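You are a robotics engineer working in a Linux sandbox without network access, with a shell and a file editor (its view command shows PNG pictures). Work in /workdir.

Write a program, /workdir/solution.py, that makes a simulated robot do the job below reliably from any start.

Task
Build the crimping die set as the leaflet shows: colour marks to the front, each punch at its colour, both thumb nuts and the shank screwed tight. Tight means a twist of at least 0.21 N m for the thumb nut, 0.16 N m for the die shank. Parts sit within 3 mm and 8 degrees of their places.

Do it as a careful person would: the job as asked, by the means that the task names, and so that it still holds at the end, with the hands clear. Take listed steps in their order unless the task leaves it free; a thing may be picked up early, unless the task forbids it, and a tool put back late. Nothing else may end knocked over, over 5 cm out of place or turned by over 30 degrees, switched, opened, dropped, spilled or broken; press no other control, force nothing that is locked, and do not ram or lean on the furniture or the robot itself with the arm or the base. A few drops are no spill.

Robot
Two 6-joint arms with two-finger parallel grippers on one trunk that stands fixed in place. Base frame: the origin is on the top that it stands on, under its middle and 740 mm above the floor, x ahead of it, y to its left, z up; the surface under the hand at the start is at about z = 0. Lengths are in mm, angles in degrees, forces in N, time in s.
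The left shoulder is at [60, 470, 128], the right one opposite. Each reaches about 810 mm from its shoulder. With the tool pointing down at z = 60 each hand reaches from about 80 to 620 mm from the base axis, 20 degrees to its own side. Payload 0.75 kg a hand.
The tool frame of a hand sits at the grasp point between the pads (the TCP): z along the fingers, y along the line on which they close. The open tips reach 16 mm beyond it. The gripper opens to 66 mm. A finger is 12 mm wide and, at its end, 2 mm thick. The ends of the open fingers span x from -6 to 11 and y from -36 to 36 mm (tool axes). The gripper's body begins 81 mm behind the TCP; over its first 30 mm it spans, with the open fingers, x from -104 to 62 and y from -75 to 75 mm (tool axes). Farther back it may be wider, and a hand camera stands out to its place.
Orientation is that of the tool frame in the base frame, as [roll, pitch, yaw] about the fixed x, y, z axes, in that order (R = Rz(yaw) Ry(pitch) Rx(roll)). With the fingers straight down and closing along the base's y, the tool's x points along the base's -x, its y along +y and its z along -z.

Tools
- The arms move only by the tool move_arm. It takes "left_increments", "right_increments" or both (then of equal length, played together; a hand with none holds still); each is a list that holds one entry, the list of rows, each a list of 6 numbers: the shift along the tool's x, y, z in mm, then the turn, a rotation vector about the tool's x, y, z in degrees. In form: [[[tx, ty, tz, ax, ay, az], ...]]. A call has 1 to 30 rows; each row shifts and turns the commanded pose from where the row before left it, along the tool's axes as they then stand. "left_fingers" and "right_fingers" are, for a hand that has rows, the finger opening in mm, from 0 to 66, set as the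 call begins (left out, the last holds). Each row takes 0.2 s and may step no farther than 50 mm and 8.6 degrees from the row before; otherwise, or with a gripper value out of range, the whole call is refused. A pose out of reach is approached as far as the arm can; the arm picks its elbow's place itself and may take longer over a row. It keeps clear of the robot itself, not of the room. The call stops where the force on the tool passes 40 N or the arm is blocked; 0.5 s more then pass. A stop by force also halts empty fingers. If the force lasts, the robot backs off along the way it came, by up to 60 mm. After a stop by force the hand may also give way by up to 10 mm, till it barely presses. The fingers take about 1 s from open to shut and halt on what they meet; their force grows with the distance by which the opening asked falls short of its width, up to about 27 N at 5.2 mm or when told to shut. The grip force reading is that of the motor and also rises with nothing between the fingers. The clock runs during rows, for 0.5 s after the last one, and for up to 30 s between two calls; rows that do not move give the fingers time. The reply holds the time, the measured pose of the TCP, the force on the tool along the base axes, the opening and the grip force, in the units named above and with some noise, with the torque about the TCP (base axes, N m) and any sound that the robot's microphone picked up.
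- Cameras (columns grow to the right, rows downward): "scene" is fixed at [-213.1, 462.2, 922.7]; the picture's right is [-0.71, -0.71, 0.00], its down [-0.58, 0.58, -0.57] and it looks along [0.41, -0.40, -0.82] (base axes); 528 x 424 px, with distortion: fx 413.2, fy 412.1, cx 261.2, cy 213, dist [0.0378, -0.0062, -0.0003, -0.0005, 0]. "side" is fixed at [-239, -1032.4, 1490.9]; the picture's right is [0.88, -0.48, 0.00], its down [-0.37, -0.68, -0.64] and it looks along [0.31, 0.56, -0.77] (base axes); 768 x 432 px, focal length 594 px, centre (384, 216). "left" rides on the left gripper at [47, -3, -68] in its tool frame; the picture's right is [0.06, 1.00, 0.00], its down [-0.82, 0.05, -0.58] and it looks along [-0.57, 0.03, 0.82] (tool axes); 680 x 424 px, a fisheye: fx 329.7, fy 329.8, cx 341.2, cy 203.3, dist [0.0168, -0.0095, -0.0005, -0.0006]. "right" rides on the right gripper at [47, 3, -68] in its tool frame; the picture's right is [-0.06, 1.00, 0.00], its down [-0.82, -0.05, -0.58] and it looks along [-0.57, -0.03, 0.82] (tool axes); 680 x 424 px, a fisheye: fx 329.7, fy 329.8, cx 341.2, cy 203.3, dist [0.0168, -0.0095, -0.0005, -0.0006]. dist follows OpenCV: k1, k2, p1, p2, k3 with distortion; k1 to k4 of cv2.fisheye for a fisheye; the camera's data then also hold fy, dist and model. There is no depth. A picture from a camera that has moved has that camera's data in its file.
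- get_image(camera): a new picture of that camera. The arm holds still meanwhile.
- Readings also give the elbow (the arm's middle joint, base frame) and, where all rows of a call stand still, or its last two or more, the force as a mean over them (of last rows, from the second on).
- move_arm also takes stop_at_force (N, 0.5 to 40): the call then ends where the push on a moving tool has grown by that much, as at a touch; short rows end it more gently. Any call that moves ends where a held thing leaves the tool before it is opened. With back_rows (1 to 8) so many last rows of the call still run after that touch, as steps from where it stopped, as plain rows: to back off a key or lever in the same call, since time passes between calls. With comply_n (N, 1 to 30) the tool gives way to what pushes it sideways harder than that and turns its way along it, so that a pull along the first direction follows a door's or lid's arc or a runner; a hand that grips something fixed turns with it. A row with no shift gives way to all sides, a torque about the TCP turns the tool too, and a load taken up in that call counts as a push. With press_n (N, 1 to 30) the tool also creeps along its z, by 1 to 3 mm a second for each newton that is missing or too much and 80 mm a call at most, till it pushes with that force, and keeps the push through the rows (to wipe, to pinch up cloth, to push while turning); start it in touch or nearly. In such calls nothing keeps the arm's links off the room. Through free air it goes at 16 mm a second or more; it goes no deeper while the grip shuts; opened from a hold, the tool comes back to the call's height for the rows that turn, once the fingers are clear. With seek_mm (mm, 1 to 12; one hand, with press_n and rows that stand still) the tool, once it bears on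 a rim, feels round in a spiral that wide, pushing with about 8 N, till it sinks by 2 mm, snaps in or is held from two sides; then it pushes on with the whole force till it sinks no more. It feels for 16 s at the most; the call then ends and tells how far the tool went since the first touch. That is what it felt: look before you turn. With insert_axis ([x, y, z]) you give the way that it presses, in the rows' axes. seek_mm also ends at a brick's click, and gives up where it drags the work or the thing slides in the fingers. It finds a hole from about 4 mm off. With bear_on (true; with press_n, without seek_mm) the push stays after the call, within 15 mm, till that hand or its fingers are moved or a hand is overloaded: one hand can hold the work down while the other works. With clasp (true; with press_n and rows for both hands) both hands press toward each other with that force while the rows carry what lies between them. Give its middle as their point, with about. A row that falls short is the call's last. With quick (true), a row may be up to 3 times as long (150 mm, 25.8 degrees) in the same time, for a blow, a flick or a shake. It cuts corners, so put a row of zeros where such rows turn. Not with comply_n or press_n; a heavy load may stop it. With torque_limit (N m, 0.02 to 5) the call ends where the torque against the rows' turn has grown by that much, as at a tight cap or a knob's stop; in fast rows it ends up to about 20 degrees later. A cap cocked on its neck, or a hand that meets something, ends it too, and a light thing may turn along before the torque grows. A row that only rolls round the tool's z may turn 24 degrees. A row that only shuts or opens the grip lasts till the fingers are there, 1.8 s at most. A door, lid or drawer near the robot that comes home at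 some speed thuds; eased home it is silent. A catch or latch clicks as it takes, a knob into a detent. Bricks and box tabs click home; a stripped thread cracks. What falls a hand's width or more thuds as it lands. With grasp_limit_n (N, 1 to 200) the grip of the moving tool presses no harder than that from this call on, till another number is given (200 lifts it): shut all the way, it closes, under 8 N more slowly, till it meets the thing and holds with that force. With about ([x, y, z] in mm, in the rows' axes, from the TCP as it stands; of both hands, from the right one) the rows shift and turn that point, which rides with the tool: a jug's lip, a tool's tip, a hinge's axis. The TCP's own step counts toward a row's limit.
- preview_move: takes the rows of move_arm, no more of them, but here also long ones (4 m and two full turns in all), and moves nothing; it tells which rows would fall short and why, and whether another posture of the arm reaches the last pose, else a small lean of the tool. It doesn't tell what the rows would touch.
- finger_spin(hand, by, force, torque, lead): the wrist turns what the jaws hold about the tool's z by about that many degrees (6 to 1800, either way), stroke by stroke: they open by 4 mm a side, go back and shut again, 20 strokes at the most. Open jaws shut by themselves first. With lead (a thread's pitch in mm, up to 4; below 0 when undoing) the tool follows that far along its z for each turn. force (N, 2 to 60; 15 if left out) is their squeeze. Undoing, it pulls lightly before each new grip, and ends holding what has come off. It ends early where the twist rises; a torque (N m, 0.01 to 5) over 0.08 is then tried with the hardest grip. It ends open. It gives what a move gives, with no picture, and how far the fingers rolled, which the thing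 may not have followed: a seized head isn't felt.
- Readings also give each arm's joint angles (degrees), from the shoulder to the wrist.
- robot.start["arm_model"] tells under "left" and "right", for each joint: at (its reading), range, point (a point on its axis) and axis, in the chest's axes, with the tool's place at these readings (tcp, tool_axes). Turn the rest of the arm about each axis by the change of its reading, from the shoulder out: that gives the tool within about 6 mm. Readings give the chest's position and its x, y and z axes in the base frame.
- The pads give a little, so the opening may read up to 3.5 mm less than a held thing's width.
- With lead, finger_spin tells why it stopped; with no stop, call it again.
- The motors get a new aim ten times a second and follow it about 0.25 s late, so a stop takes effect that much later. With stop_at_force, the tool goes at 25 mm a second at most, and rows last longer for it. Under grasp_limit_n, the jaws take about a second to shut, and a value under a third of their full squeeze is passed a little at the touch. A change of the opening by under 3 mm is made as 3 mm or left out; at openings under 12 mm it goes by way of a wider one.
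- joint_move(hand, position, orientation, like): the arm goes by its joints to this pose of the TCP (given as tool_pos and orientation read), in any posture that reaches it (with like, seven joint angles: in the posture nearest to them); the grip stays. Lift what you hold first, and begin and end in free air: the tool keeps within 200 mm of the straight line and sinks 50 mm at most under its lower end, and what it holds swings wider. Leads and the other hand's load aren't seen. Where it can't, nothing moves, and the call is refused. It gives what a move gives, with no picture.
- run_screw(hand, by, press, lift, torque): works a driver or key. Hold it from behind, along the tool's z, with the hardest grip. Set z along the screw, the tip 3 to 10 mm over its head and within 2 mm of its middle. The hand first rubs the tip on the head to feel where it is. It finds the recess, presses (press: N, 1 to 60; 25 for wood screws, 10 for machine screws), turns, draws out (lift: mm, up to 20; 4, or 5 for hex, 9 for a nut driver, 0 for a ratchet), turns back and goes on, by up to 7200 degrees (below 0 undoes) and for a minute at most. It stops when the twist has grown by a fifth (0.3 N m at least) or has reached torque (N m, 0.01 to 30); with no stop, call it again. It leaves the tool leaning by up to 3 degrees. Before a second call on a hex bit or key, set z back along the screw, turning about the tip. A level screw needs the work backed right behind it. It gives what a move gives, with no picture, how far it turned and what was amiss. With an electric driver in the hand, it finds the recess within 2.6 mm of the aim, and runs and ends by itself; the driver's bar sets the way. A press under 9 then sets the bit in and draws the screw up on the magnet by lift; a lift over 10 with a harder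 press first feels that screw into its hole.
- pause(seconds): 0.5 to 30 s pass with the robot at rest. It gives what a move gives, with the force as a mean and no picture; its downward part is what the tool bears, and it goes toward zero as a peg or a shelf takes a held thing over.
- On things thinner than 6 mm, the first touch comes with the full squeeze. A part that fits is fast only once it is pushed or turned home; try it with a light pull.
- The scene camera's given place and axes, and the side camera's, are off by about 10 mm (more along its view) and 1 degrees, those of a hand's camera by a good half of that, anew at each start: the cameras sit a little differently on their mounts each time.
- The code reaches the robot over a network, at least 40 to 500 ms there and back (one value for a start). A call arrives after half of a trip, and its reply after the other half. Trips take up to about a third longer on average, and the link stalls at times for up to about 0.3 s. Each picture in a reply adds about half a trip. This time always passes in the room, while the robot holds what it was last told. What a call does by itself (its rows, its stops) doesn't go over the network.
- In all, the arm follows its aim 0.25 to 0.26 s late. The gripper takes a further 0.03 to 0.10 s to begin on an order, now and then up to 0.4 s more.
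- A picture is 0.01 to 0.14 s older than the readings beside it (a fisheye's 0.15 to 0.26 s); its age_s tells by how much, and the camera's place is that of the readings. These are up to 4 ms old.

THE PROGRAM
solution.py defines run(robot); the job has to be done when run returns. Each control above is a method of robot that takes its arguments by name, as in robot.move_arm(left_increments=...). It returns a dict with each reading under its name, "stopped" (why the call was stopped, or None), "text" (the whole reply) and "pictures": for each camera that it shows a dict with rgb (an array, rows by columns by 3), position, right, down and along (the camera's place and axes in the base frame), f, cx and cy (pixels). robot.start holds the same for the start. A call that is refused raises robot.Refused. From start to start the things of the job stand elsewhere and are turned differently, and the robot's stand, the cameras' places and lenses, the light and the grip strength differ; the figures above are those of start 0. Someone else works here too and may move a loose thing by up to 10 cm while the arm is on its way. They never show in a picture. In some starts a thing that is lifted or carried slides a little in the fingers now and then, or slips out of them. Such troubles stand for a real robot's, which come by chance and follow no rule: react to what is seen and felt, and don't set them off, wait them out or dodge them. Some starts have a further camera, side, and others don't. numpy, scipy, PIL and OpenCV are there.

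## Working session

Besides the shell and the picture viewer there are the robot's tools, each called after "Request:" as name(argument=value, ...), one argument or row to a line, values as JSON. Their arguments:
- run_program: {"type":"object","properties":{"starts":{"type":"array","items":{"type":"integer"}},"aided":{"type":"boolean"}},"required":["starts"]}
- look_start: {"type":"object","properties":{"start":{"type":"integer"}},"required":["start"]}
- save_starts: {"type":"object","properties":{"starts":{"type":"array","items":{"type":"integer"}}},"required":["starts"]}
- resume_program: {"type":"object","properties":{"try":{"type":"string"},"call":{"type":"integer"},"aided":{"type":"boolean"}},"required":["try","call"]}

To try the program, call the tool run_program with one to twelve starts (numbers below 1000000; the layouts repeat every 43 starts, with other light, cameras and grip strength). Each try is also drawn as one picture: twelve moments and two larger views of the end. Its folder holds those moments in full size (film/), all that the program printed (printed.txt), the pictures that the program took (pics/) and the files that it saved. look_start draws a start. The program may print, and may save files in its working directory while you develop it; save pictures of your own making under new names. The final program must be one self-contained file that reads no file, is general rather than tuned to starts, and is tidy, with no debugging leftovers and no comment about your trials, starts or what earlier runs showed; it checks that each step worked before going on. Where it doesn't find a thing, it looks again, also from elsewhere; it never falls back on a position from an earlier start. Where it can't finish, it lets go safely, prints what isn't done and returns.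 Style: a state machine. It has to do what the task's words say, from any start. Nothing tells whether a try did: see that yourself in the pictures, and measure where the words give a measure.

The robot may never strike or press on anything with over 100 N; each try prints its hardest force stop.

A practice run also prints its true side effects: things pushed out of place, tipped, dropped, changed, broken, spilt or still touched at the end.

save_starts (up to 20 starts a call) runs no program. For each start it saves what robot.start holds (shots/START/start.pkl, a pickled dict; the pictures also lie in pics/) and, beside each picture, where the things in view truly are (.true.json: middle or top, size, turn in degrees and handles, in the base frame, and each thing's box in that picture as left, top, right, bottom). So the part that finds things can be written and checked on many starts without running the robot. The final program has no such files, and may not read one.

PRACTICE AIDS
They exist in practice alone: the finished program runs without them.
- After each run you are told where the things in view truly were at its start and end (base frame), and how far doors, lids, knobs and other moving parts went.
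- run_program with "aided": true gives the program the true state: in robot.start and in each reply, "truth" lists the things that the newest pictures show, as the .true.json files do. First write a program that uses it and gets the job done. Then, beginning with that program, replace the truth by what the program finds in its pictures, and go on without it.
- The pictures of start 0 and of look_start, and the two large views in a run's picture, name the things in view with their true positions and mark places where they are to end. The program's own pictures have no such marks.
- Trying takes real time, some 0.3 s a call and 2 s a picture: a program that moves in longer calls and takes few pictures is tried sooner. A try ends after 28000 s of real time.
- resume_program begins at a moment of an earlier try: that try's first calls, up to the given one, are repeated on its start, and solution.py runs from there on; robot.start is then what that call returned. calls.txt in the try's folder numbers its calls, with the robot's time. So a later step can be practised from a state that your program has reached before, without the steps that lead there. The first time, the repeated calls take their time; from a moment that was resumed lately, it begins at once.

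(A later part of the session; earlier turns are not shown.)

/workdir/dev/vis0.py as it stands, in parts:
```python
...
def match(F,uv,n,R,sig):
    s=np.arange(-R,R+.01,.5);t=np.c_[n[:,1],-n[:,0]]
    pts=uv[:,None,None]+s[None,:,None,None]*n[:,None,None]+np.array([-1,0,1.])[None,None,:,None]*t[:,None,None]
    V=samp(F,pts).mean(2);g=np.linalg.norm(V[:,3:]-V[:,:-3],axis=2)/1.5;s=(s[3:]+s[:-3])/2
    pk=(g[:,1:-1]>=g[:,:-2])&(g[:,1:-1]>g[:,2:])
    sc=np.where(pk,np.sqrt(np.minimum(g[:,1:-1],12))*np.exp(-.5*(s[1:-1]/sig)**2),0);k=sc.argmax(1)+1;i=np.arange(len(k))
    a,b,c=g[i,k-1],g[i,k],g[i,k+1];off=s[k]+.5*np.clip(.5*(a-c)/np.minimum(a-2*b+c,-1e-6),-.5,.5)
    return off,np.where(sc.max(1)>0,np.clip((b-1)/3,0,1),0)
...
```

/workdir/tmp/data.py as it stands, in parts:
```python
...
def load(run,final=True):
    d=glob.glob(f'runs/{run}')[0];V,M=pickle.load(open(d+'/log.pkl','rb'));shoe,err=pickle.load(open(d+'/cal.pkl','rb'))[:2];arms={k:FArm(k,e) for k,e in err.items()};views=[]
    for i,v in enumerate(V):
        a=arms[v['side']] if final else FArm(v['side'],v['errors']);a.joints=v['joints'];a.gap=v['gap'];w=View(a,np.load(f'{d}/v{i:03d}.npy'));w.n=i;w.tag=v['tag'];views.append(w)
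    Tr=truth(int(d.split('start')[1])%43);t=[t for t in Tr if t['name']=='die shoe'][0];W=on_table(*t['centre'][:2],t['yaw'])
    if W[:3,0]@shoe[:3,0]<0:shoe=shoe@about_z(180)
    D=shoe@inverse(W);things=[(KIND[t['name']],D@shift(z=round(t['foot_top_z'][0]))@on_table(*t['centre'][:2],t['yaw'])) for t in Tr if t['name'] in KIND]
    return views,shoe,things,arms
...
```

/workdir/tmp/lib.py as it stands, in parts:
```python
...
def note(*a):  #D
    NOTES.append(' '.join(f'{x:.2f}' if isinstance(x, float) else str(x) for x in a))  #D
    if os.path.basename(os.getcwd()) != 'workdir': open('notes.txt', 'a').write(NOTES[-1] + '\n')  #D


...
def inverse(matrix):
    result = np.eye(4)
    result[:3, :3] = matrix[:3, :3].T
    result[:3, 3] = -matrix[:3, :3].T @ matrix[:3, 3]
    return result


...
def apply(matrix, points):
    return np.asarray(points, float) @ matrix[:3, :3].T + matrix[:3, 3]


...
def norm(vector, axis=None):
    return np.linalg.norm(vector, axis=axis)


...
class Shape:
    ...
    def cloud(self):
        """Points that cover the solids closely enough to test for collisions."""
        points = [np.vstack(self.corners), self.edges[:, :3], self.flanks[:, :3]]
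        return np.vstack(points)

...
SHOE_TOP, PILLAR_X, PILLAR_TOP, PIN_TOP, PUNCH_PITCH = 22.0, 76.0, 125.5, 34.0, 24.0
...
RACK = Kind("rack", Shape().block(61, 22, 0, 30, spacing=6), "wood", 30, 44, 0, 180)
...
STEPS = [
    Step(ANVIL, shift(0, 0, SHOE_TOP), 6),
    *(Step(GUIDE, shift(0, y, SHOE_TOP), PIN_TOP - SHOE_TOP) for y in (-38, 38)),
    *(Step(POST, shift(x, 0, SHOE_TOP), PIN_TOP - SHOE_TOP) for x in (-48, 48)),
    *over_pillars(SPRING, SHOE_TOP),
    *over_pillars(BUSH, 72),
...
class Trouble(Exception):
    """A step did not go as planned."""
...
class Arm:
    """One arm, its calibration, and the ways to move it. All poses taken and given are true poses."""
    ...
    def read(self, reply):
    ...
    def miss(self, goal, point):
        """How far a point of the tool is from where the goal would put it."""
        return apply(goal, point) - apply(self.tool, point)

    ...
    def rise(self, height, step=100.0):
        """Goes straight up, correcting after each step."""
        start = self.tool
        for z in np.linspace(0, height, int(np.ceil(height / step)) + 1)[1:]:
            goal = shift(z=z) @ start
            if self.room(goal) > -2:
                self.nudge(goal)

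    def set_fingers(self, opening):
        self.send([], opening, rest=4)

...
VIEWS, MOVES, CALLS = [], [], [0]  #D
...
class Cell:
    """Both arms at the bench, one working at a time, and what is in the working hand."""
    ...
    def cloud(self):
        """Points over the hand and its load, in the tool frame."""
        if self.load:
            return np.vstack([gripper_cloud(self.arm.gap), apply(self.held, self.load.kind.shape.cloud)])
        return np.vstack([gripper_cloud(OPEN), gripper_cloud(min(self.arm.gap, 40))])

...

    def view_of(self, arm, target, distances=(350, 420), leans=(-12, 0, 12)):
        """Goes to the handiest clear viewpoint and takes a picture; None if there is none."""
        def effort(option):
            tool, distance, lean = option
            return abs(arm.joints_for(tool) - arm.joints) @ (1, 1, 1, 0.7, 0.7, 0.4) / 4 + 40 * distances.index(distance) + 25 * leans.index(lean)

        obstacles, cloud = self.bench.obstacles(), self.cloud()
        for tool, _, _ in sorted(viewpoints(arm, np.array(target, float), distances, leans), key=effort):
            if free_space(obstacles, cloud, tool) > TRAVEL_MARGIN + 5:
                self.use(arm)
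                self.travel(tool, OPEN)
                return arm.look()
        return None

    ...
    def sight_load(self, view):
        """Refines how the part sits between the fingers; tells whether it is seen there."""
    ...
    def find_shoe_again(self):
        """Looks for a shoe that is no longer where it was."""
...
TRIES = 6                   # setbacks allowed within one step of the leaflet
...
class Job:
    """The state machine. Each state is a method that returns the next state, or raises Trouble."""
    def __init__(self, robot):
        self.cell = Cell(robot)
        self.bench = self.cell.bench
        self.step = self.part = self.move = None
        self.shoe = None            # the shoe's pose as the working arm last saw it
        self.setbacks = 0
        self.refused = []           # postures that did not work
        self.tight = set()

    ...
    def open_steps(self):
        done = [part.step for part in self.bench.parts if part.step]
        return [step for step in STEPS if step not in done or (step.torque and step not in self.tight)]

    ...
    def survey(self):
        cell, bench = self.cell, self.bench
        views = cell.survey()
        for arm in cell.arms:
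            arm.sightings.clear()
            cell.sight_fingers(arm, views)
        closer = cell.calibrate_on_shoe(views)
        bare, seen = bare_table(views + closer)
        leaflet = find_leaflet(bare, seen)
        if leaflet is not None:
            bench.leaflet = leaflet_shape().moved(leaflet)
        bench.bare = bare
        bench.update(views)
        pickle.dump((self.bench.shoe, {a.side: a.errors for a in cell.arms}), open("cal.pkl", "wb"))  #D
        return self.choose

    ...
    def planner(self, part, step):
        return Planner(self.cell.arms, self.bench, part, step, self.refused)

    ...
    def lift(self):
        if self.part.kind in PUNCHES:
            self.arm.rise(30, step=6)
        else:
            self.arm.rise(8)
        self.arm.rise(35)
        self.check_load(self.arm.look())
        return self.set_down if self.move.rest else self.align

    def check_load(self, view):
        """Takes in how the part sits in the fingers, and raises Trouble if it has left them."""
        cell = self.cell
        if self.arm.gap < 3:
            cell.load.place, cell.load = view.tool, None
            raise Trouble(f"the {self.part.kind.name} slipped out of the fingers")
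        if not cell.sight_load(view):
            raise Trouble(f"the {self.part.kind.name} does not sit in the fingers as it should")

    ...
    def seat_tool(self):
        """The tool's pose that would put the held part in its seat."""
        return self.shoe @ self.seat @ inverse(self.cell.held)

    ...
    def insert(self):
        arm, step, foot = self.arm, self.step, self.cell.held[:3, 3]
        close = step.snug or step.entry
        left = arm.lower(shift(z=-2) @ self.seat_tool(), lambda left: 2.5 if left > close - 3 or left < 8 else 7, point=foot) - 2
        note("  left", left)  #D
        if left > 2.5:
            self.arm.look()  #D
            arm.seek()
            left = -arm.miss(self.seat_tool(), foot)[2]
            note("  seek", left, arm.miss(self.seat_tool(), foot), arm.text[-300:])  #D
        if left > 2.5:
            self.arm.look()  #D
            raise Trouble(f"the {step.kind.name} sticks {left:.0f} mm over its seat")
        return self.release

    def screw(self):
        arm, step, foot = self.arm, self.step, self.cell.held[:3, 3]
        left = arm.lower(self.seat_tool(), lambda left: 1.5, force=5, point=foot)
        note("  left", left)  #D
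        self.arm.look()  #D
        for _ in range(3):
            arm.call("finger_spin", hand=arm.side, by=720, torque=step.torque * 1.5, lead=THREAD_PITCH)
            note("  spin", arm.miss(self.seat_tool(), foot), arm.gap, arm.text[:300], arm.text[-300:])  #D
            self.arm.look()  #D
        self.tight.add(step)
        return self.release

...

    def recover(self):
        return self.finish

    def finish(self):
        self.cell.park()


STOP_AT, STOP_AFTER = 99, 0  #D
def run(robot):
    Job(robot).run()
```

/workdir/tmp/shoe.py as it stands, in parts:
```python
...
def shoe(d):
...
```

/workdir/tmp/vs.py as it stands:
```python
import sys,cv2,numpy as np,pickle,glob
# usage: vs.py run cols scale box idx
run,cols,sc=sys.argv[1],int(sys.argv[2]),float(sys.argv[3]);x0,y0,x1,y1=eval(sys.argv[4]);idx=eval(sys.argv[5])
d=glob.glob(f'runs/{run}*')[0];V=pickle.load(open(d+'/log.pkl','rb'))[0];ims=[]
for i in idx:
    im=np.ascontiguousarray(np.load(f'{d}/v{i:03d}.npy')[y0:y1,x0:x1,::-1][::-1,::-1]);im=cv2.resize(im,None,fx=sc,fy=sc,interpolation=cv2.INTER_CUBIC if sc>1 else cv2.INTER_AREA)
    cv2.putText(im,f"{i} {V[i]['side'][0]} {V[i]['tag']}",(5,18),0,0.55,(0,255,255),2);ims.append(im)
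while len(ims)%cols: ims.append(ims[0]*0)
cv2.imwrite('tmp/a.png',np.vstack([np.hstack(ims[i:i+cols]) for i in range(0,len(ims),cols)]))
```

```bash
cd /workdir && grep -v '^shoe\|^calib' runs/013_start0/notes.txt | cut -c1-260 | head -150; grep '^calib' runs/013_start0/notes.txt | tail -1
```

```text
== survey t=0 calls=0
fingers right 1.00 [-1.7 -0.8  1.8  0.3  0.4 -0.4]
fingers left 1.00 [-9.7 -0.   9.2 -0.1  0.2  0.4]
front [26.  30.2  0.   0.  31.7 40.5 34.3  0.  37.5 31.7 36.  43.2  0.   0.   0.  31.3]
found spring upright 0.87 [128.6 359.1   0.8] -0.00
found stop post upright 0.85 [411.9 278.2  -0.1] 0.00
found spring upright 0.83 [373.2  15.1   0.9] 0.00
found anvil upright 0.82 [321.6  67.    0.1] 80.80
found stop post upright 0.82 [390.3 -27.9  -0. ] -0.00
found red punch upright 0.82 [ 268.4 -436.8   -0.2] 0.00
found strip guide upright 0.80 [523.5 362.1  -0.4] 150.80
found strip guide upright 0.79 [161.  177.5  -0.2] 75.80
found punch plate upright 0.78 [460.4 -16.4   1. ] 84.16
found top plate upright 0.78 [211.8 -22.2  -0.3] 0.56
found yellow punch upright 0.76 [ 288.7 -354.8   -0.1] 0.00
found thumb nut upright 0.73 [ 361.  -372.     0.2] 0.00
found thumb nut upright 0.71 [ 444.8 -243.5    0.4] -0.00
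found guide bush upright 0.70 [276.1 179.2   0.1] -0.00
found guide bush upright 0.68 [350.1 225.1   0.4] 0.00
found green punch upright 0.64 [ 278.3 -395.6    0. ] 0.00
found rack upright 0.58 [ 278.5 -395.3    0.1] 75.79
found shank lying 0.52 [ 411.3 -456.7   -0.3] -108.11
== choose t=113 calls=70
plan anvil upright [321.6  67. ] left 14.29 upright [150.  44.   0.] [-78.6  23.7  96.4   2.2  59.1 -77. ]
== approach t=113 calls=70
  part 32 anvil upright 0.77 0.85 116 [ 0.5  0.6 -0.1  0.1 -0.1 -0.4]
   settle 1 [-0.3  1.4 -2.3] [0.2 0.  0.2] [ 0.7 -0.8  0.9]
  part 33 anvil upright 0.81 0.83 103 [ 0.2 -0.1 -0.5  0.1  0.2  0.2]
   settle 1 [0.2 0.  0.7] [ 0.   0.1 -0. ] [ 0.3 -1.1  1.9]
== grasp t=151 calls=76
   lower 11.4:-0.6,-0.4:1 5.9:-0.7,-1.0:3 2.5:-0.6,0.7:1 -1.7:1.1,-0.1:2
  gap 19.60 20.13 26.90 [ 0.8 -1.1  2.   0.2  0.2  0.2]
== lift t=156 calls=81
  load 34 0.76 103 [-0.1 -0.2 -0.6  0.2 -0.9 -0.2]
== set_down t=158 calls=84
  load 35 0.78 90 [-0.2 -0.   0.4 -0.3  0.3 -0.2]
   settle 1 [-0.4 -0.6 -0.3] [ 0.2 -0.1 -0. ] [ 0.4 -0.9 -1. ]
   lower 9.4:0.6,-0.1:-1 6.6:0.4,0.6:-0 4.4:-0.2,0.4:2 4.4:-0.2,0.4:4
== choose t=173 calls=96
plan anvil upright [150.  44.] right 4.08 None [ 256.  -183.1   22. ] [ 55.5   8.5 115.3  -0.4  56.7  22.8]
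== approach t=173 calls=96
  part 36 anvil upright 0.85 0.85 105 [-1.2 -1.5  0.4 -0.5  0.1 -0.1]
   settle 2 [-0.1  1.   1.5] [-0.2 -0.3 -0.2] [-1.8 -7.3 -0.2]
  part 37 anvil upright 0.87 0.79 103 [-0.3  0.3  0.3  0.1 -0.2 -0.1]
   settle 3 [ 0.3  0.2 -1.3] [-0.3 -0.   0.2] [-0.2 -1.9 -2.4]
== grasp t=186 calls=105
   lower 12.5:-0.3,-0.5:1 10.3:-0.5,-1.0:1 4.0:0.5,0.0:2 -1.1:-0.1,1.6:2
  gap 19.60 20.00 26.60 [-0.7 -0.5  1.2  0.2  0.  -0. ]
== lift t=191 calls=110
  load 38 0.68 103 [ 0.1  0.1 -0.2 -0.1  0.  -0. ]
== align t=193 calls=113
  load 39 0.76 103 [ 0.   0.1  0.  -0.2 -0.2  0. ]
  shoe 39 0.76 137 [-0.1 -0.2  0.2 -0.  -0.1  0. ]
   settle 1 [0.5 1.1 1.5] [-0.2 -0.3  0.3] [ 0.5  0.3 -0.7]
  load 40 0.64 103 [ 0.3  0.1 -0.5  0.2  1.   0. ]
  shoe 40 0.63 108 [ 0.9  0.2 -1.2  0.2  0.1  0.1]
   settle 5 [ 1.5  0.  -0.2] [ 0.1 -0.3 -0. ] [ 1.  -1.2 -5.3]
== insert t=203 calls=122
   lower 9.3:-0.9,-0.6:-0 5.5:0.8,0.7:-2 4.2:0.4,0.3:3 3.8:0.3,0.1:11
  left 1.84
== release t=206 calls=126
== verify t=211 calls=131
  shoe 41 0.68 234 [-0.4 -0.2  1.6 -0.2  0.2 -0.2]
  seated 41 anvil 0.74 98 [   0.2   -0.3    0.2    1.     0.3 -180. ]
== choose t=211 calls=132
plan strip guide upright [523.5 362.1] left 15.64 upright [106.  44.   0.] [-84.3  23.4  98.5   2.   57.5 -82.6]
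== approach t=211 calls=132
  part 42 strip guide upright 0.88 0.92 83 [ 0.2  0.   0.2  0.   0.3 -0.1]
   settle 2 [ 0.3 -0.2  0.4] [ 0.1  0.3 -0. ] [0.7 0.6 1.9]
  part 43 strip guide upright 0.86 0.90 82 [-0.1 -0.2 -0.6 -0.   0.1 -0.1]
   settle 2 [ 0.3 -0.9  0.4] [ 0.1 -0.4 -0. ] [ 0.9 -1.2 -1.7]
== grasp t=223 calls=140
   lower 14.6:0.5,-0.3:1 7.8:1.2,-0.5:2 3.1:-1.1,0.2:1 -0.9:-0.2,0.5:2
  gap 13.20 14.06 27.50 [ 0.4  0.1  2.  -0.   0.1  0.2]
== lift t=228 calls=145
  load 44 0.72 71 [-0.5 -0.3  0.4  0.2 -1.3 -0.1]
== set_down t=230 calls=148
  load 45 0.71 72 [ 0.2 -0.   1.8  0.1  1.1 -0.1]
   settle 1 [ 0.2  0.9 -1.6] [-0.  -0.1  0.3] [ 0.2 -0.7  1.1]
   lower 10.5:0.4,0.3:0 8.1:-0.5,-0.4:0 5.5:0.2,0.2:0 4.2:0.2,0.2:6 4.1:0.2,0.3:9
== choose t=246 calls=161
plan strip guide upright [106.  44.] right 5.36 None [ 276.3 -215.5   22. ] [ 49.6   7.1 118.8  -0.4  54.5  16.8]
== approach t=246 calls=161
  part 46 strip guide upright 0.91 0.83 86 [-0.2 -1.9  0.6  0.  -0.   0.3]
   settle 2 [-0.2  0.2  0.1] [-0.   0.  -0.1] [-0.5  0.8  1.5]
  part 47 strip guide upright 0.90 0.83 82 [-0.   0.5 -0.5  0.3  0.1 -0.2]
   settle 2 [0.1 0.  0.1] [-0.1  0.   0.1] [-0.7 -1.7 -1.8]
== grasp t=260 calls=169
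   lower 17.3:-0.0,-1.4:2 11.2:0.3,0.1:1 4.7:-0.8,-0.9:1 -3.1:-0.1,2.1:-1
  gap 13.20 14.00 27.00 [ 0.3 -1.8  2.9  0.1  0.1  0.2]
== lift t=265 calls=174
  load 48 0.74 70 [ 0.  -0.   6.6  0.3 -0.5  0. ]
== align t=267 calls=177
  load 49 0.79 70 [-0.1  0.   0.4 -0.3 -0.6  0. ]
  shoe 49 0.71 277 [-0.  -0.2  0.4  0.2  0.1  0.2]
   settle 1 [ 0.   0.5 -0.5] [-0.   0.1 -0.4] [0.  0.3 1.9]
  load 50 0.76 71 [ 0.1  0.1 -0.4 -0.8  0.4  0.2]
  shoe 50 0.66 185 [ 0.1  0.3 -0.6 -0.  -0.1 -0.1]
   settle 2 [ 0.2 -0.   0.8] [-0.  -0.   0.3] [ 3.   2.9 -1.2]
== insert t=275 calls=183
   lower 14.2:0.1,0.3:2 11.7:0.2,0.1:0 9.2:-0.2,-0.4:2 7.2:0.7,0.1:1 3.4:0.3,0.4:1 2.3:0.0,-0.3:6 2.1:-0.2,-0.4:12
  left 0.05
== release t=281 calls=190
== verify t=286 calls=195
  shoe 51 0.69 201 [ 0.  -0.1  1.4  0.1  0.1 -0.1]
  seated 51 strip guide 0.89 80 [  -0.5    0.1    0.2    0.4    0.6 -179.9]
== choose t=286 calls=196
plan strip guide upright [161.  177.5] left 15.69 upright [106.  44.   0.] [-84.3  23.4  98.6   2.   57.4 -82.6]
== approach t=286 calls=196
  part 52 strip guide upright 0.74 0.87 83 [-0.4  0.9  0.   0.4  0.6 -0.2]
   settle 1 [ 0.4  0.3 -1.1] [ 0.2  0.2 -0.1] [-0.2  0.5  2. ]
  part 53 strip guide upright 0.79 0.77 83 [ 0.3  0.  -1.1  0.2  0.2 -0. ]
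   settle 2 [-0.5  0.1 -0.4] [ 0.1  0.  -0. ] [-0.2 -2.  -2. ]
== grasp t=297 calls=203
   lower 16.4:-0.8,1.8:2 9.8:-0.5,0.0:2 3.9:0.2,0.4:2 0.6:0.0,0.1:2 -1.8:0.6,-0.0:2
  gap 13.20 14.08 26.70 [ 0.1 -1.2  2.5 -0.   0.2 -0.1]
== lift t=303 calls=209
  load 54 0.71 78 [-0.7 -0.2 -0.2  0.6 -1.7  0.1]
== set_down t=305 calls=212
  load 55 0.72 75 [ 0.1 -0.1 -0.4 -0.5  0.7 -0.1]
   settle 2 [0.4 0.2 0.5] [ 0.1  0.1 -0.3] [ 0.1  5.5 -0.5]
   lower 9.4:0.8,0.5:0 6.3:-0.2,-0.6:2 4.2:0.8,0.6:0 4.0:0.7,1.1:10
== choose t=321 calls=225
plan strip guide upright [106.  44.] right 5.39 None [ 236.7 -150.7   22. ] [ 60.8  12.  111.8  -0.4  56.7  28.1]
== approach t=321 calls=225
  part 56 strip guide upright 0.90 0.87 84 [ 0.2 -0.2  0.6  0.1 -0.1  0.4]
   settle 2 [0.1 0.4 1.8] [-0.3 -0.2  0.2] [-0.8 -1.6  0.8]
  part 57 strip guide upright 0.89 0.84 82 [-0.2  0.1 -0.2  0.2  0.  -0.1]
   settle 5 [-0.3 -0.2 -1. ] [ 0.1 -0.2 -0.3] [-0.9 -2.6  0.6]
== grasp t=336 calls=236
   lower 15.0:-1.3,-0.0:1 9.1:0.5,0.4:2 2.7:0.6,0.3:2 -0.6:-0.6,-0.5:3
  gap 13.20 14.00 27.30 [-0.9 -0.6  2.1 -0.2  0.3  0.3]
== lift t=341 calls=241
  load 58 0.65 80 [ 0.2  0.  -0.1  0.1 -0.5  0.1]
== align t=343 calls=244
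  load 59 0.66 80 [-0.1  0.   0.2  0.2 -0.5 -0.1]
  shoe 59 0.68 311 [-0.3  0.2  0.5  0.3  0.5 -0.5]
   settle 2 [-0.2  0.2  1.2] [ 0.1  0.1 -0.3] [ 2.2  5.2 -1.9]
  load 60 0.63 79 [ 0.1 -0.  -0.2  0.4  0.1  0.2]
  shoe 60 0.65 240 [ 0.  -0.4 -0.3  0.  -0.1 -0.2]
   settle 4 [0.3 0.1 0.2] [-0.1 -0.1  0.1] [ 1.2  1.  -1.5]
== insert t=353 calls=253
   lower 15.0:-0.1,-1.4:1 12.6:0.8,-0.0:0 9.5:0.2,-0.4:1 7.8:0.1,-0.5:1 5.8:-0.0,-0.3:1 2.2:0.7,-0.0:1 1.9:0.3,-0.2:7 1.5:0.3,-0.3:11
  left -0.54
== release t=359 calls=261
== verify t=365 calls=266
  shoe 61 0.62 282 [0.2 0.3 0.7 0.  0.2 0.2]
  seated 61 strip guide 0.86 79 [  -0.6    0.6   -0.1    0.4    1.2 -179.8]
== choose t=365 calls=267
plan stop post upright [390.3 -27.9] right 3.85 None [ 297.6 -158.4   22. ] [ 54.8   9.4 112.5  -5.7  49.5  25.7]
calib [ 256.  -183.1   31.6] [13, 10] 0.80 [-0.2  0.   0.1  0.4 -0.5  0.9  0.4 -0.8 -2.3 -0.4  0.3  0.6 -2.1 -1.3  0.9] [  0.6   0.   -0.1  -2.    0.6  -1.1   0.4  -2.9 -13.3  -0.1  -0.   -0.4   2.1   1.3  -0.5]
```

View /workdir/runs/013_start0/film.png

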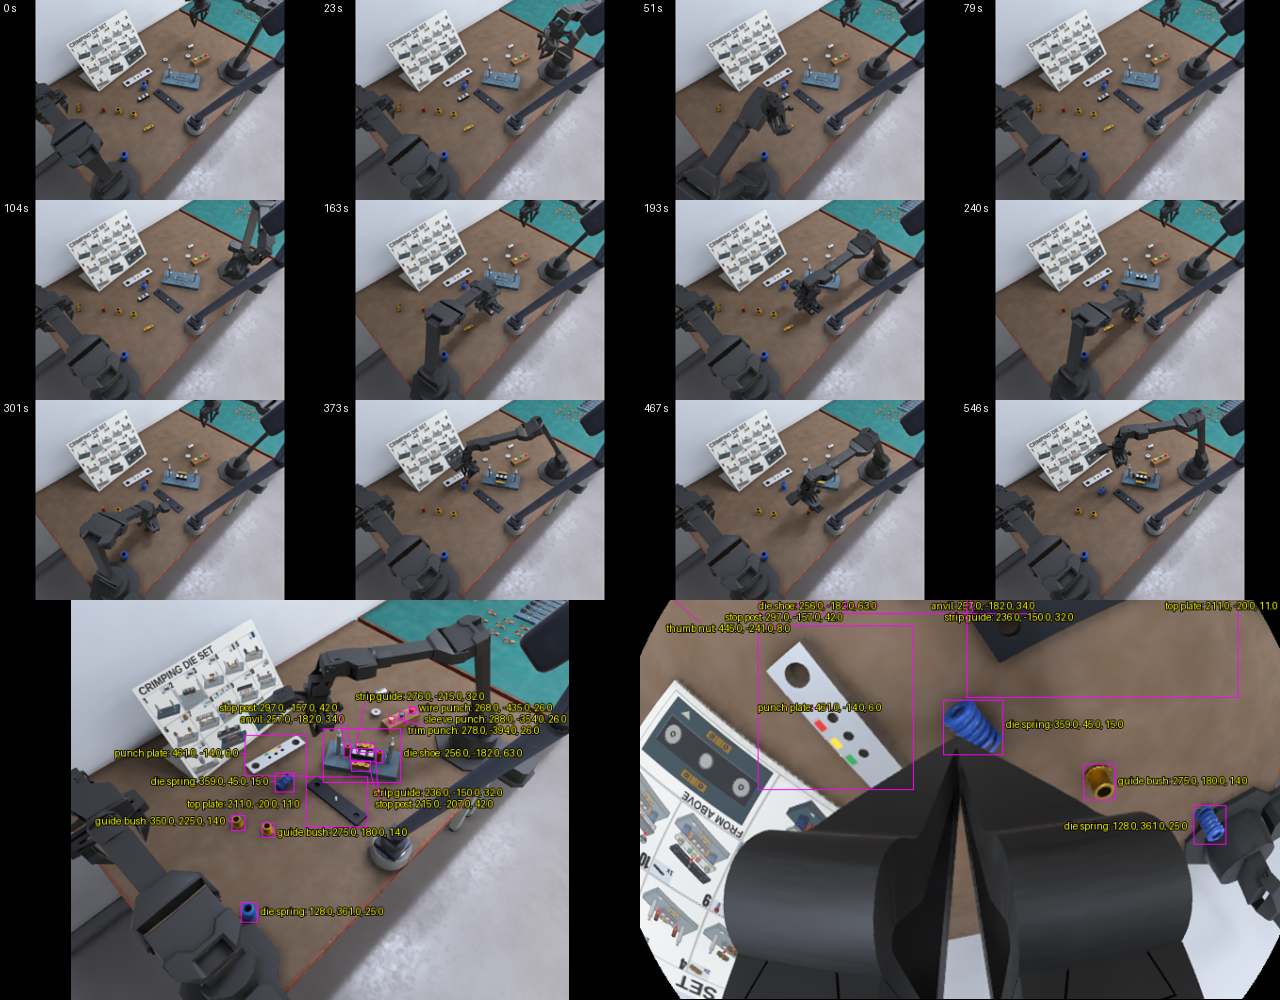

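```bash
cd /workdir && grep -v '^shoe\|^calib' runs/013_start0/notes.txt | cut -c1-200 | tail -22; tail -4 runs/013_start0/calls.txt | cut -c1-300; grep -n 'load' runs/013_start0/notes.txt | awk '{print $3,$4,$6,$7,$8,$9,$10,$11,$12}' | tail -12; python tmp/vs.py 013_start0 4 0.9 140,60,540,424 "[47,48,81,82]"
```

```text
the right tool went since the first touch: [-0.1, 0.4, -3.1]
chest position: [-0.1, -0.1, 127.9]
chest axes: [[1.0, 0.0, 0.0001], [0.0, 1.0, -0.0001], [-0.0001, 0.0001, 1.0]]
== release t=514 calls=372
== verify t=520 calls=377
  shoe 79 0.64 267 [-0.4 -0.1  1.   0.   0.3  0.1]
  seated 79 stop post 0.71 52 [-0.1  0.4  4.4  0.7  2.4 45. ]
== choose t=520 calls=378
plan spring upright [373.2  15.1] right 4.21 None [ 191.6 -222.9   22. ] [ 62.1 -10.9 136.   -0.8  45.2  -0.2]
== approach t=520 calls=378
  part 80 spring upright 0.96 0.71 75 [-0.7 -0.7  2.4  0.1  0.3  0. ]
   settle 2 [-0.1 -0.2  0.7] [-0.3 -0.  -0. ] [-3.8 -5.   0. ]
  part 81 spring upright 0.95 0.74 74 [-0.4 -0.7 -0.   0.3 -0.  -0. ]
   settle 3 [-0.2  0.3 -0.7] [ 0. -0. -0.] [ 2.7  4.5 -0.9]
== grasp t=534 calls=387
   lower 27.6:0.2,-1.8:1 24.1:1.0,-1.1:2 17.6:-0.4,0.4:2 9.0:0.1,0.8:2 5.8:-1.6,-0.6:1 0.8:1.6,-0.5:2 -0.4:0.6,-0.0:2
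  gap 31.20 30.08 26.70 [ 0.3 -0.7  0.8  0.1 -0.1 -0.2]
== lift t=542 calls=395
  load 82 0.59 75 [-0.8 -0.   1.7 -0.5 -0.   0.1]
== align t=544 calls=398
STOPPED right move_arm stopped in row 6 (right hand): the held thing left the tool; the commanded pose is now the measured one []
TROUBLE the right arm was stopped on its way
396 542.4 s move_arm
397 543.6 s move_arm
398 543.7 s get_image
399 546.4 s move_arm
58 0.65 [ 0.2 0. -0.1 0.1 -0.5 0.1]
59 0.66 [-0.1 0. 0.2 0.2 -0.5 -0.1] 
60 0.63 [ 0.1 -0. -0.2 0.4 0.1 0.2]
64 0.81 [ 0.9 0.2 -1.1 0.7 -1.8 -0.1]
65 0.78 [-0.3 -0.1 0.5 -0.2 0.2 0. ]
66 0.88 [ 0.3 0. -0.6 0.1 -0.2 -0.
71 0.80 [ 0.8 -0.4 -2.8 -0.3 -1.2 -0.1]
72 0.76 [ 0. 0.1 -0. 0.2 -0. 0.
75 0.83 [ 0.7 0.2 -1.7 -0.1 -2. 0.
76 0.83 [-0.1 -0. 0.1 -0.1 0.1 -0. ]
77 0.80 [-0. 0. 0. 0. 0.1 0. ]
82 0.59 [-0.8 -0. 1.7 -0.5 -0. 0.1] 
```

View /workdir/tmp/a.png

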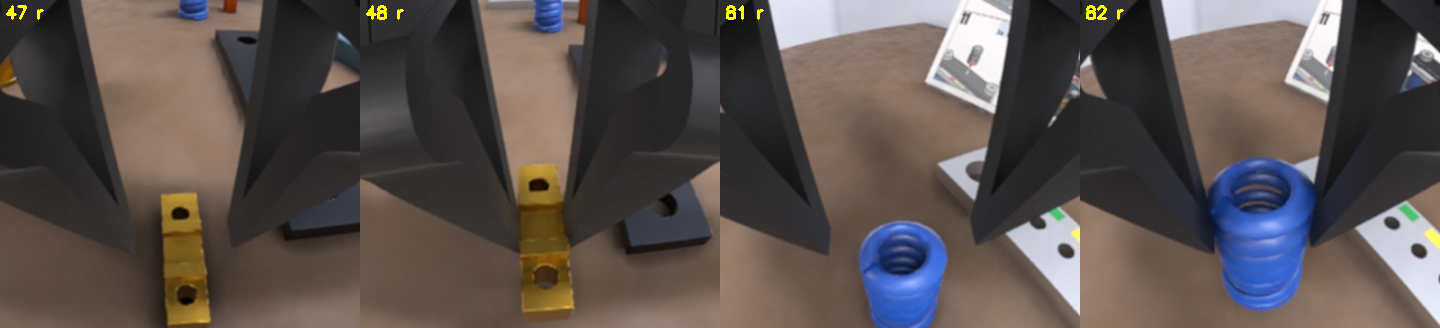

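```bash
cd /workdir && grep -v '^shoe\|^calib' runs/013_start0/notes.txt | cut -c1-330 | sed -n '150,235p' | grep -v 'settle\|^==\|part \|^chest\|^right_\|^left_' ; python tmp/vs.py 013_start0 4 1.0 160,40,520,340 "[65,66,67,76,77,78,79,40]"
```

```text
plan stop post upright [390.3 -27.9] right 3.85 None [ 297.6 -158.4   22. ] [ 54.8   9.4 112.5  -5.7  49.5  25.7]
   lower 21.9:-1.7,-1.6:2 15.1:-0.2,-0.0:0 8.7:0.3,0.7:2 1.8:1.1,-0.1:2 -0.6:-0.4,0.3:1
  gap 13.20 14.10 26.70 [0.1 0.6 1.9 0.1 0.1 0.1]
  load 64 0.81 42 [ 0.9  0.2 -1.1  0.7 -1.8 -0.1]
  load 65 0.78 41 [-0.3 -0.1  0.5 -0.2  0.2  0. ]
  shoe 65 0.75 138 [-0.2  0.4  0.4  0.4  0.1  0.5]
  load 66 0.88 41 [ 0.3  0.  -0.6  0.1 -0.2 -0. ]
  shoe 66 0.61 217 [-0.4 -0.4 -0.3 -0.4  0.5  0.3]
   lower 14.2:0.2,0.8:3 12.6:0.4,0.6:2 9.2:0.6,0.6:2 7.4:0.5,0.6:2 5.6:0.7,0.4:10 5.6:0.7,0.4:15
  left 3.56
  seek 2.43 [-0.  -0.2 -2.4]  110.9, -3.9, 51.2, 23.5]
right joints allow a turn about the tool's z of: [150.0, -190.0]
the right tool went since the first touch: [0.2, 0.2, -0.9]
  shoe 68 0.63 213 [ 0.1 -0.   1.2  0.1 -0.2 -0. ]
  seated 68 stop post 0.87 47 [ -1.    0.2   4.4   2.3  -2.4 -90. ]
plan stop post upright [411.9 278.2] left 15.18 upright [150.  44.   0.] [-79.1  23.6  94.5   2.   61.6  12.7]
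   lower 16.9:-0.3,-0.7:2 11.1:-0.2,-0.3:1 5.2:-0.3,-0.5:2 1.0:1.6,0.6:1 0.2:-1.1,0.0:1
  gap 14.00 14.00 26.50 [-1.8  1.  -0.7 -0.1 -0.2  0.4]
  load 71 0.80 44 [ 0.8 -0.4 -2.8 -0.3 -1.2 -0.1]
  load 72 0.76 42 [ 0.   0.1 -0.   0.2 -0.   0. ]
   lower 8.6:0.1,0.2:1 8.3:0.2,1.2:8
plan stop post upright [150.  44.] right 5.14 None [ 215.3 -208.7   22. ] [  59.6   -0.8  125.3   -0.4   56.  -153.4]
   lower 19.1:-0.5,-0.8:1 17.3:-0.2,0.1:2 11.2:-0.2,-0.8:2 5.3:1.0,0.2:2 2.3:-0.8,-0.2:1 -0.2:-0.4,-0.2:2
  gap 13.60 14.10 27.10 [-0.2  0.7  2.1 -0.2 -0.1 -0.3]
  load 75 0.83 41 [ 0.7  0.2 -1.7 -0.1 -2.   0. ]
  load 76 0.83 41 [-0.1 -0.   0.1 -0.1  0.1 -0. ]
  shoe 76 0.68 231 [ 0.3  0.3  0.3  0.3 -0.1 -0.4]
  load 77 0.80 41 [-0.   0.   0.   0.   0.1  0. ]
  shoe 77 0.64 221 [ 0.5 -0.3 -0.2 -0.1 -0.5 -0.2]
   lower 14.4:0.2,0.3:2 11.9:-0.1,0.3:2 9.2:-0.0,-0.2:2 6.4:-0.2,0.3:2 5.3:-1.4,-0.4:8 5.1:-1.3,-0.3:15
  left 3.14
  seek 0.26 [-1.6 -1.2 -0.3] 127.2, -2.4, 52.2, -150.0]
right joints allow a turn about the tool's z of: [320.0, -20.0]
the right tool went since the first touch: [-0.1, 0.4, -3.1]
  shoe 79 0.64 267 [-0.4 -0.1  1.   0.   0.3  0.1]
  seated 79 stop post 0.71 52 [-0.1  0.4  4.4  0.7  2.4 45. ]
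plan spring upright [373.2  15.1] right 4.21 None [ 191.6 -222.9   22. ] [ 62.1 -10.9 136.   -0.8  45.2  -0.2]
```

View /workdir/tmp/a.png

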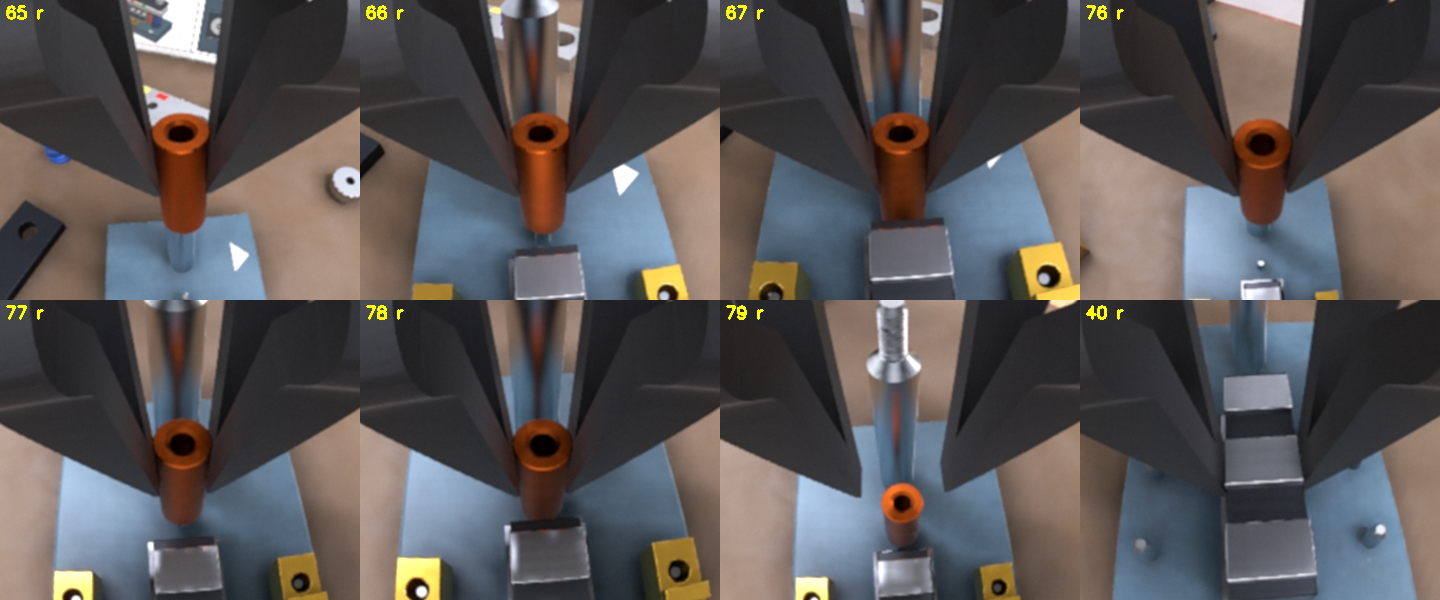

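```bash
cd /workdir && cat > tmp/ed.py <<'EOF'
import glob
def sub(n, a, b, c=1):
    path=glob.glob(f'/workdir/src/{n}_*.py')[0]
    s=open(path).read(); assert a in s, (path,a); open(path,'w').write(s.replace(a,b,c))
def method(n, name, new):
    """replace a method/function (by name) with new text"""
    import re
    path=glob.glob(f'/workdir/src/{n}_*.py')[0]; L=open(path).read().split('\n')
    i=next(i for i,l in enumerate(L) if re.match(rf'\s*def {name}\(',l)); ind=len(L[i])-len(L[i].lstrip())
    j=i+1
    while j<len(L) and (not L[j].strip() or len(L[j])-len(L[j].lstrip())>ind): j+=1
    while not L[j-1].strip(): j-=1
    if not new.strip(): j+=1
    open(path,'w').write('\n'.join(L[:i]+(new.strip('\n').split('\n') if new.strip() else [])+L[j:]))
EOF
cat > src/99_dev.py <<'EOF'
def _fixed(robot):  #D
    kinds = list(dict.fromkeys([s.kind for s in STEPS] + [RACK]))  #D
    return [robot, Arm, Bench, Cell, Job, Part, Move, Shape] + kinds + STEPS + [r for k in kinds for r in k.rests]  #D
def snapshot(job, state):  #D
    ids = {id(o): i for i, o in enumerate(_fixed(job.arm.robot))}  #D
    class P(pickle.Pickler):  #D
        def persistent_id(self, o): return ids.get(id(o))  #D
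    P(open(f"s{CALLS[0]}.pkl", "wb")).dump((job, state.__name__, CALLS[0]))  #D
def restore(robot, path):  #D
    fixed = _fixed(robot)  #D
    class U(pickle.Unpickler):  #D
        def persistent_load(self, i): return fixed[i]  #D
    job, name, CALLS[0] = U(open(path, "rb")).load()  #D
    return job, name  #D
_run = run  #D
def run(robot):  #D
    if robot.start["t"] < 1: return _run(robot)  #D
    job, name = restore(robot, RESUME)  #D
    for k, v in vars(Job(robot)).items(): vars(job).setdefault(k, v)  #D
    for k, v in vars(Cell(robot)).items(): vars(job.cell).setdefault(k, v)  #D
    for a in job.cell.arms: [vars(a).setdefault(k, v) for k, v in vars(Arm(robot, a.side)).items()]  #D
    job.run(getattr(job, STATE or name))  #D
EOF
cat > build.py <<'EOF'
import glob,sys,re
opt=dict(a.split('=') for a in sys.argv[1:] if '=' in a)
src=''.join(open(f).read() for f in sorted(glob.glob('src/[0-9]*.py'),key=lambda f:f.replace('99','z')))
res=glob.glob('/workdir/runs/'+opt['r'].replace('/','*/s')+'.pkl')[0] if 'r' in opt else None
src+=f"RESUME, STATE, STOP_AT, STOP_AFTER = {res!r}, {opt.get('state')!r}, {opt.get('at',99)}, {opt.get('after',99)}  #D\n"
if 'final' in sys.argv: src=''.join(l for l in src.splitlines(True) if not l.rstrip().endswith('#D'))
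compile(src,'s','exec')
if 'lib' not in sys.argv: open('solution.py','w').write(src)
if 'final' not in sys.argv: open('tmp/lib.py','w').write(src)
EOF
python - <<'EOF'
import sys; sys.path.insert(0,'tmp')
from ed import *
sub(9,"STOP_AT, STOP_AFTER = 99, 0  #D\n","")
sub(9,"def run(robot):\n    Job(robot).run()","def run(robot):\n    job = Job(robot)\n    job.run(job.survey)")
method(9,'run','''
    def run(self, state):
        while state:
            note(f"== {state.__name__} t={self.arm.t:.0f} calls={CALLS[0]}"); snapshot(self, state)  #D
            try:
                state = state()
            except Trouble as trouble:
                print(f"{state.__name__}: {trouble}")
                note("TROUBLE", trouble); self.troubles = getattr(self, "troubles", 0) + 1  #D
                if self.troubles > STOP_AFTER: break  #D
                self.setbacks += 1
                state = None if state == self.finish else self.recover if self.setbacks <= TRIES else self.finish
        missing = [step.kind.name for step in self.open_steps()]
        print("Not done: " + ", ".join(missing) if missing else "The die set is built.")
''')
method(9,'check_load','''
    def check_load(self, view):
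        if self.arm.gap < 3 or not self.cell.sight_load(view):
            raise Trouble(f"the {self.part.kind.name} is not seen between the fingers")
''')
method(9,'recover','''
    def recover(self):
        """Gets the hand clear after a setback, and works out what is in it."""
        cell, arm = self.cell, self.arm
        if self.bench.bare is None:
            return self.survey
        arm.set_fingers(arm.opening)
        if cell.load and arm.gap < 3:
            cell.load.place, cell.load = arm.tool, None
        cell.get_clear()
        if not cell.load:
            return self.choose
        if self.shoe is None:
            cell.find_shoe_again()
        elif self.move.rest or self.setbacks % 2 == 0:
            return self.put_down
        return self.align

    def put_down(self):
        """Plans to set the held part on the table, so that it can be taken anew."""
        self.move = self.planner(self.part, self.step).put_down(self.arm, inverse(self.cell.held))
        if not self.move:
            raise Trouble(f"no place to put the {self.part.kind.name} down")
        return self.set_down
''')
sub(8,'''    def view_of(''','''    def get_clear(self):
        """Rises straight up until the hand and its load are over what stands around them."""
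        lowest = min(apply(self.arm.tool, self.cloud()), key=lambda point: point[2])
        near_shoe = norm(lowest[:2] - self.bench.shoe[:2, 3]) < 135
        height = (PILLAR_TOP + 10 if near_shoe else 58) - lowest[2]
        if height > 0:
            self.arm.rise(height, step=8)

    def view_of(''')
sub(9,"arm.miss(self.seat_tool(), foot), arm.text[-300:])","arm.miss(self.seat_tool(), foot))")
sub(9,'arm.gap, arm.text[:300], arm.text[-300:])','arm.gap, [l for l in arm.text.split("\\n") if not l.startswith(("left_", "right_", "chest"))])')
sub(9,"        self.step = self.part = self.move = None\n","        self.step = self.part = self.move = None\n        self.seat = None            # the part's pose on the shoe that is aimed at\n")
sub(9,"        bench.bare = bare\n","        bench.bare, self.shoe = bare, bench.shoe\n")
EOF
python build.py after=3
```

```text
(no output)
```

Request:
run_program(
  starts=[0,2],
)

```text
start 0: the program ran to its end; ended at 769 s after 572 calls; force stops 4, the hardest at 57 N; side effects: die bush is still touched; picture: runs/014_start0/film.png
truly, at the start (base frame, mm): die shoe middle [256.0, -182.0, 63.0], turned 32.0 degrees; anvil middle [321.0, 69.0, 12.0], turned -99.0 degrees; strip guide middle [160.0, 179.0, 10.0], turned 76.0 degrees; stop post middle [390.0, -26.0, 20.0], turned -41.0 degrees; die spring middle [373.0, 17.0, 25.0], turned 176.0 degrees; guide bush middle [350.0, 225.0, 14.0], turned -38.0 degrees; strip guide middle [523.0, 363.0, 10.0], turned 151.0 degrees; stop post middle [410.0, 280.0, 20.0], turned -51.0 degrees; die spring middle [128.0, 361.0, 25.0], turned -56.0 degrees; guide bush middle [275.0, 180.0, 14.0], turned 179.0 degrees; punch plate middle [461.0,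 -14.0, 6.0], turned 84.0 degrees; wire punch middle [268.0, -435.0, 26.0], turned -104.0 degrees; sleeve punch middle [288.0, -354.0, 26.0], turned -104.0 degrees; trim punch middle [278.0, -394.0, 26.0], turned -104.0 degrees; top plate middle [211.0, -20.0, 11.0], turned -179.0 degrees; thumb nut middle [445.0, -241.0, 8.0], turned -76.0 degrees
truly, at the end (base frame, mm): die shoe middle [256.0, -182.0, 63.0], turned 32.0 degrees; anvil middle [256.0, -182.0, 34.0], turned 32.0 degrees; strip guide middle [276.0, -214.0, 32.0], turned -148.0 degrees; stop post middle [297.0, -156.0, 42.0], turned -101.0 degrees; die spring middle [192.0, -221.0, 47.0], turned -163.0 degrees; guide bush middle [150.0, 45.0, 14.0], turned -91.0 degrees; strip guide middle [236.0, -150.0, 32.0], turned -148.0 degrees; stop post middle [215.0, -207.0, 42.0], turned 32.0 degrees; die spring middle [322.0, -142.0, 47.0], turned -150.0 degrees; guide bush middle [130.0, 36.0, 41.0], turned 135.0 degrees; punch plate middle [461.0, -14.0, 6.0], turned 84.0 degrees; wire punch middle [268.0, -435.0, 26.0], turned -104.0 degrees; sleeve punch middle [288.0, -354.0, 26.0], turned -104.0 degrees; trim punch middle [278.0, -394.0, 26.0], turned -104.0 degrees; top plate middle [211.0, -20.0, 11.0], turned -179.0 degrees; thumb nut middle [445.0, -241.0, 8.0], turned -76.0 degrees
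set_down: the left arm was stopped
set_down: the left arm was stopped
set_down: the left arm was stopped
set_down: the left arm was stopped
Not done: guide bush, guide bush, punch plate, red punch, yellow punch, green punch, top plate, thumb nut, thumb nut, shank

start 2: the program crashed; ended at 733 s after 503 calls; force stops 0; side effects: none; picture: runs/014_start2/film.png
truly, at the start (base frame, mm): die shoe middle [220.0, -52.0, 63.0], turned -2.0 degrees; anvil middle [407.0, 65.0, 12.0], turned 84.0 degrees; strip guide middle [233.0, 66.0, 10.0], turned -168.0 degrees; stop post middle [224.0, 107.0, 20.0], turned -19.0 degrees; die spring middle [418.0, 230.0, 25.0], turned -108.0 degrees; guide bush middle [320.0, 336.0, 14.0], turned 115.0 degrees; strip guide middle [337.0, 400.0, 10.0], turned -26.0 degrees; stop post middle [191.0, 316.0, 20.0], turned 112.0 degrees; die spring middle [85.0, 252.0, 25.0], turned -147.0 degrees; guide bush middle [113.0, 159.0, 14.0], turned -88.0 degrees; punch plate middle [314.0, 126.0, 6.0], turned 88.0 degrees; wire punch middle [135.0, -331.0, 26.0], turned -96.0 degrees; sleeve punch middle [144.0, -248.0, 26.0], turned -96.0 degrees; trim punch middle [140.0, -289.0, 26.0], turned -96.0 degrees; top plate middle [414.0, -202.0, 11.0], turned 106.0 degrees; thumb nut middle [239.0, -251.0, 8.0], turned -79.0 degrees
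truly, at the end (base frame, mm): die shoe middle [221.0, -53.0, 63.0], turned -2.0 degrees; anvil middle [220.0, -52.0, 34.0], turned 178.0 degrees; strip guide middle [219.0, -90.0, 32.0], turned -2.0 degrees; stop post middle [269.0, -54.0, 42.0], turned -92.0 degrees; die spring middle [297.0, -56.0, 47.0], turned -136.0 degrees; guide bush middle [321.0, 335.0, 14.0], turned 105.0 degrees; strip guide middle [222.0, -14.0, 32.0], turned -3.0 degrees; stop post middle [172.0, -51.0, 42.0], turned -47.0 degrees; die spring middle [145.0, -50.0, 47.0], turned -47.0 degrees; guide bush middle [145.0, -50.0, 86.0], turned -77.0 degrees; punch plate middle [216.0, 196.0, 6.0], turned 60.0 degrees; wire punch middle [135.0, -331.0, 26.0], turned -96.0 degrees; sleeve punch middle [144.0, -248.0, 26.0], turned -96.0 degrees; trim punch middle [140.0, -289.0, 26.0], turned -96.0 degrees; top plate middle [414.0, -202.0, 11.0], turned 106.0 degrees; thumb nut middle [239.0, -251.0, 8.0], turned -79.0 degrees
lift: the left arm was stopped
Traceback (most recent call last):
  File "solution.py", line 1965, in run
    if robot.start["t"] < 1: return _run(robot)  #D
                                    ~~~~^^^^^^^
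  File "solution.py", line 1948, in run
    job.run(job.survey)
    ~~~~~~~^^^^^^^^^^^^
  File "solution.py", line 1695, in run
    state = state()
  File "solution.py", line 1758, in search
    view = self.cell.view_of(self.cell.nearest_arm(spot), spot, (290, 350, 420), ((-12, 0, 12), (12, 0, -12))[self.setbacks % 2])
                                                                                 ~~~~~~~~~~~~~~~~~~~~~~~~~~~~^^^^^^^^^^^^^^^^^^^
TypeError: tuple indices must be integers or slices, not float
```

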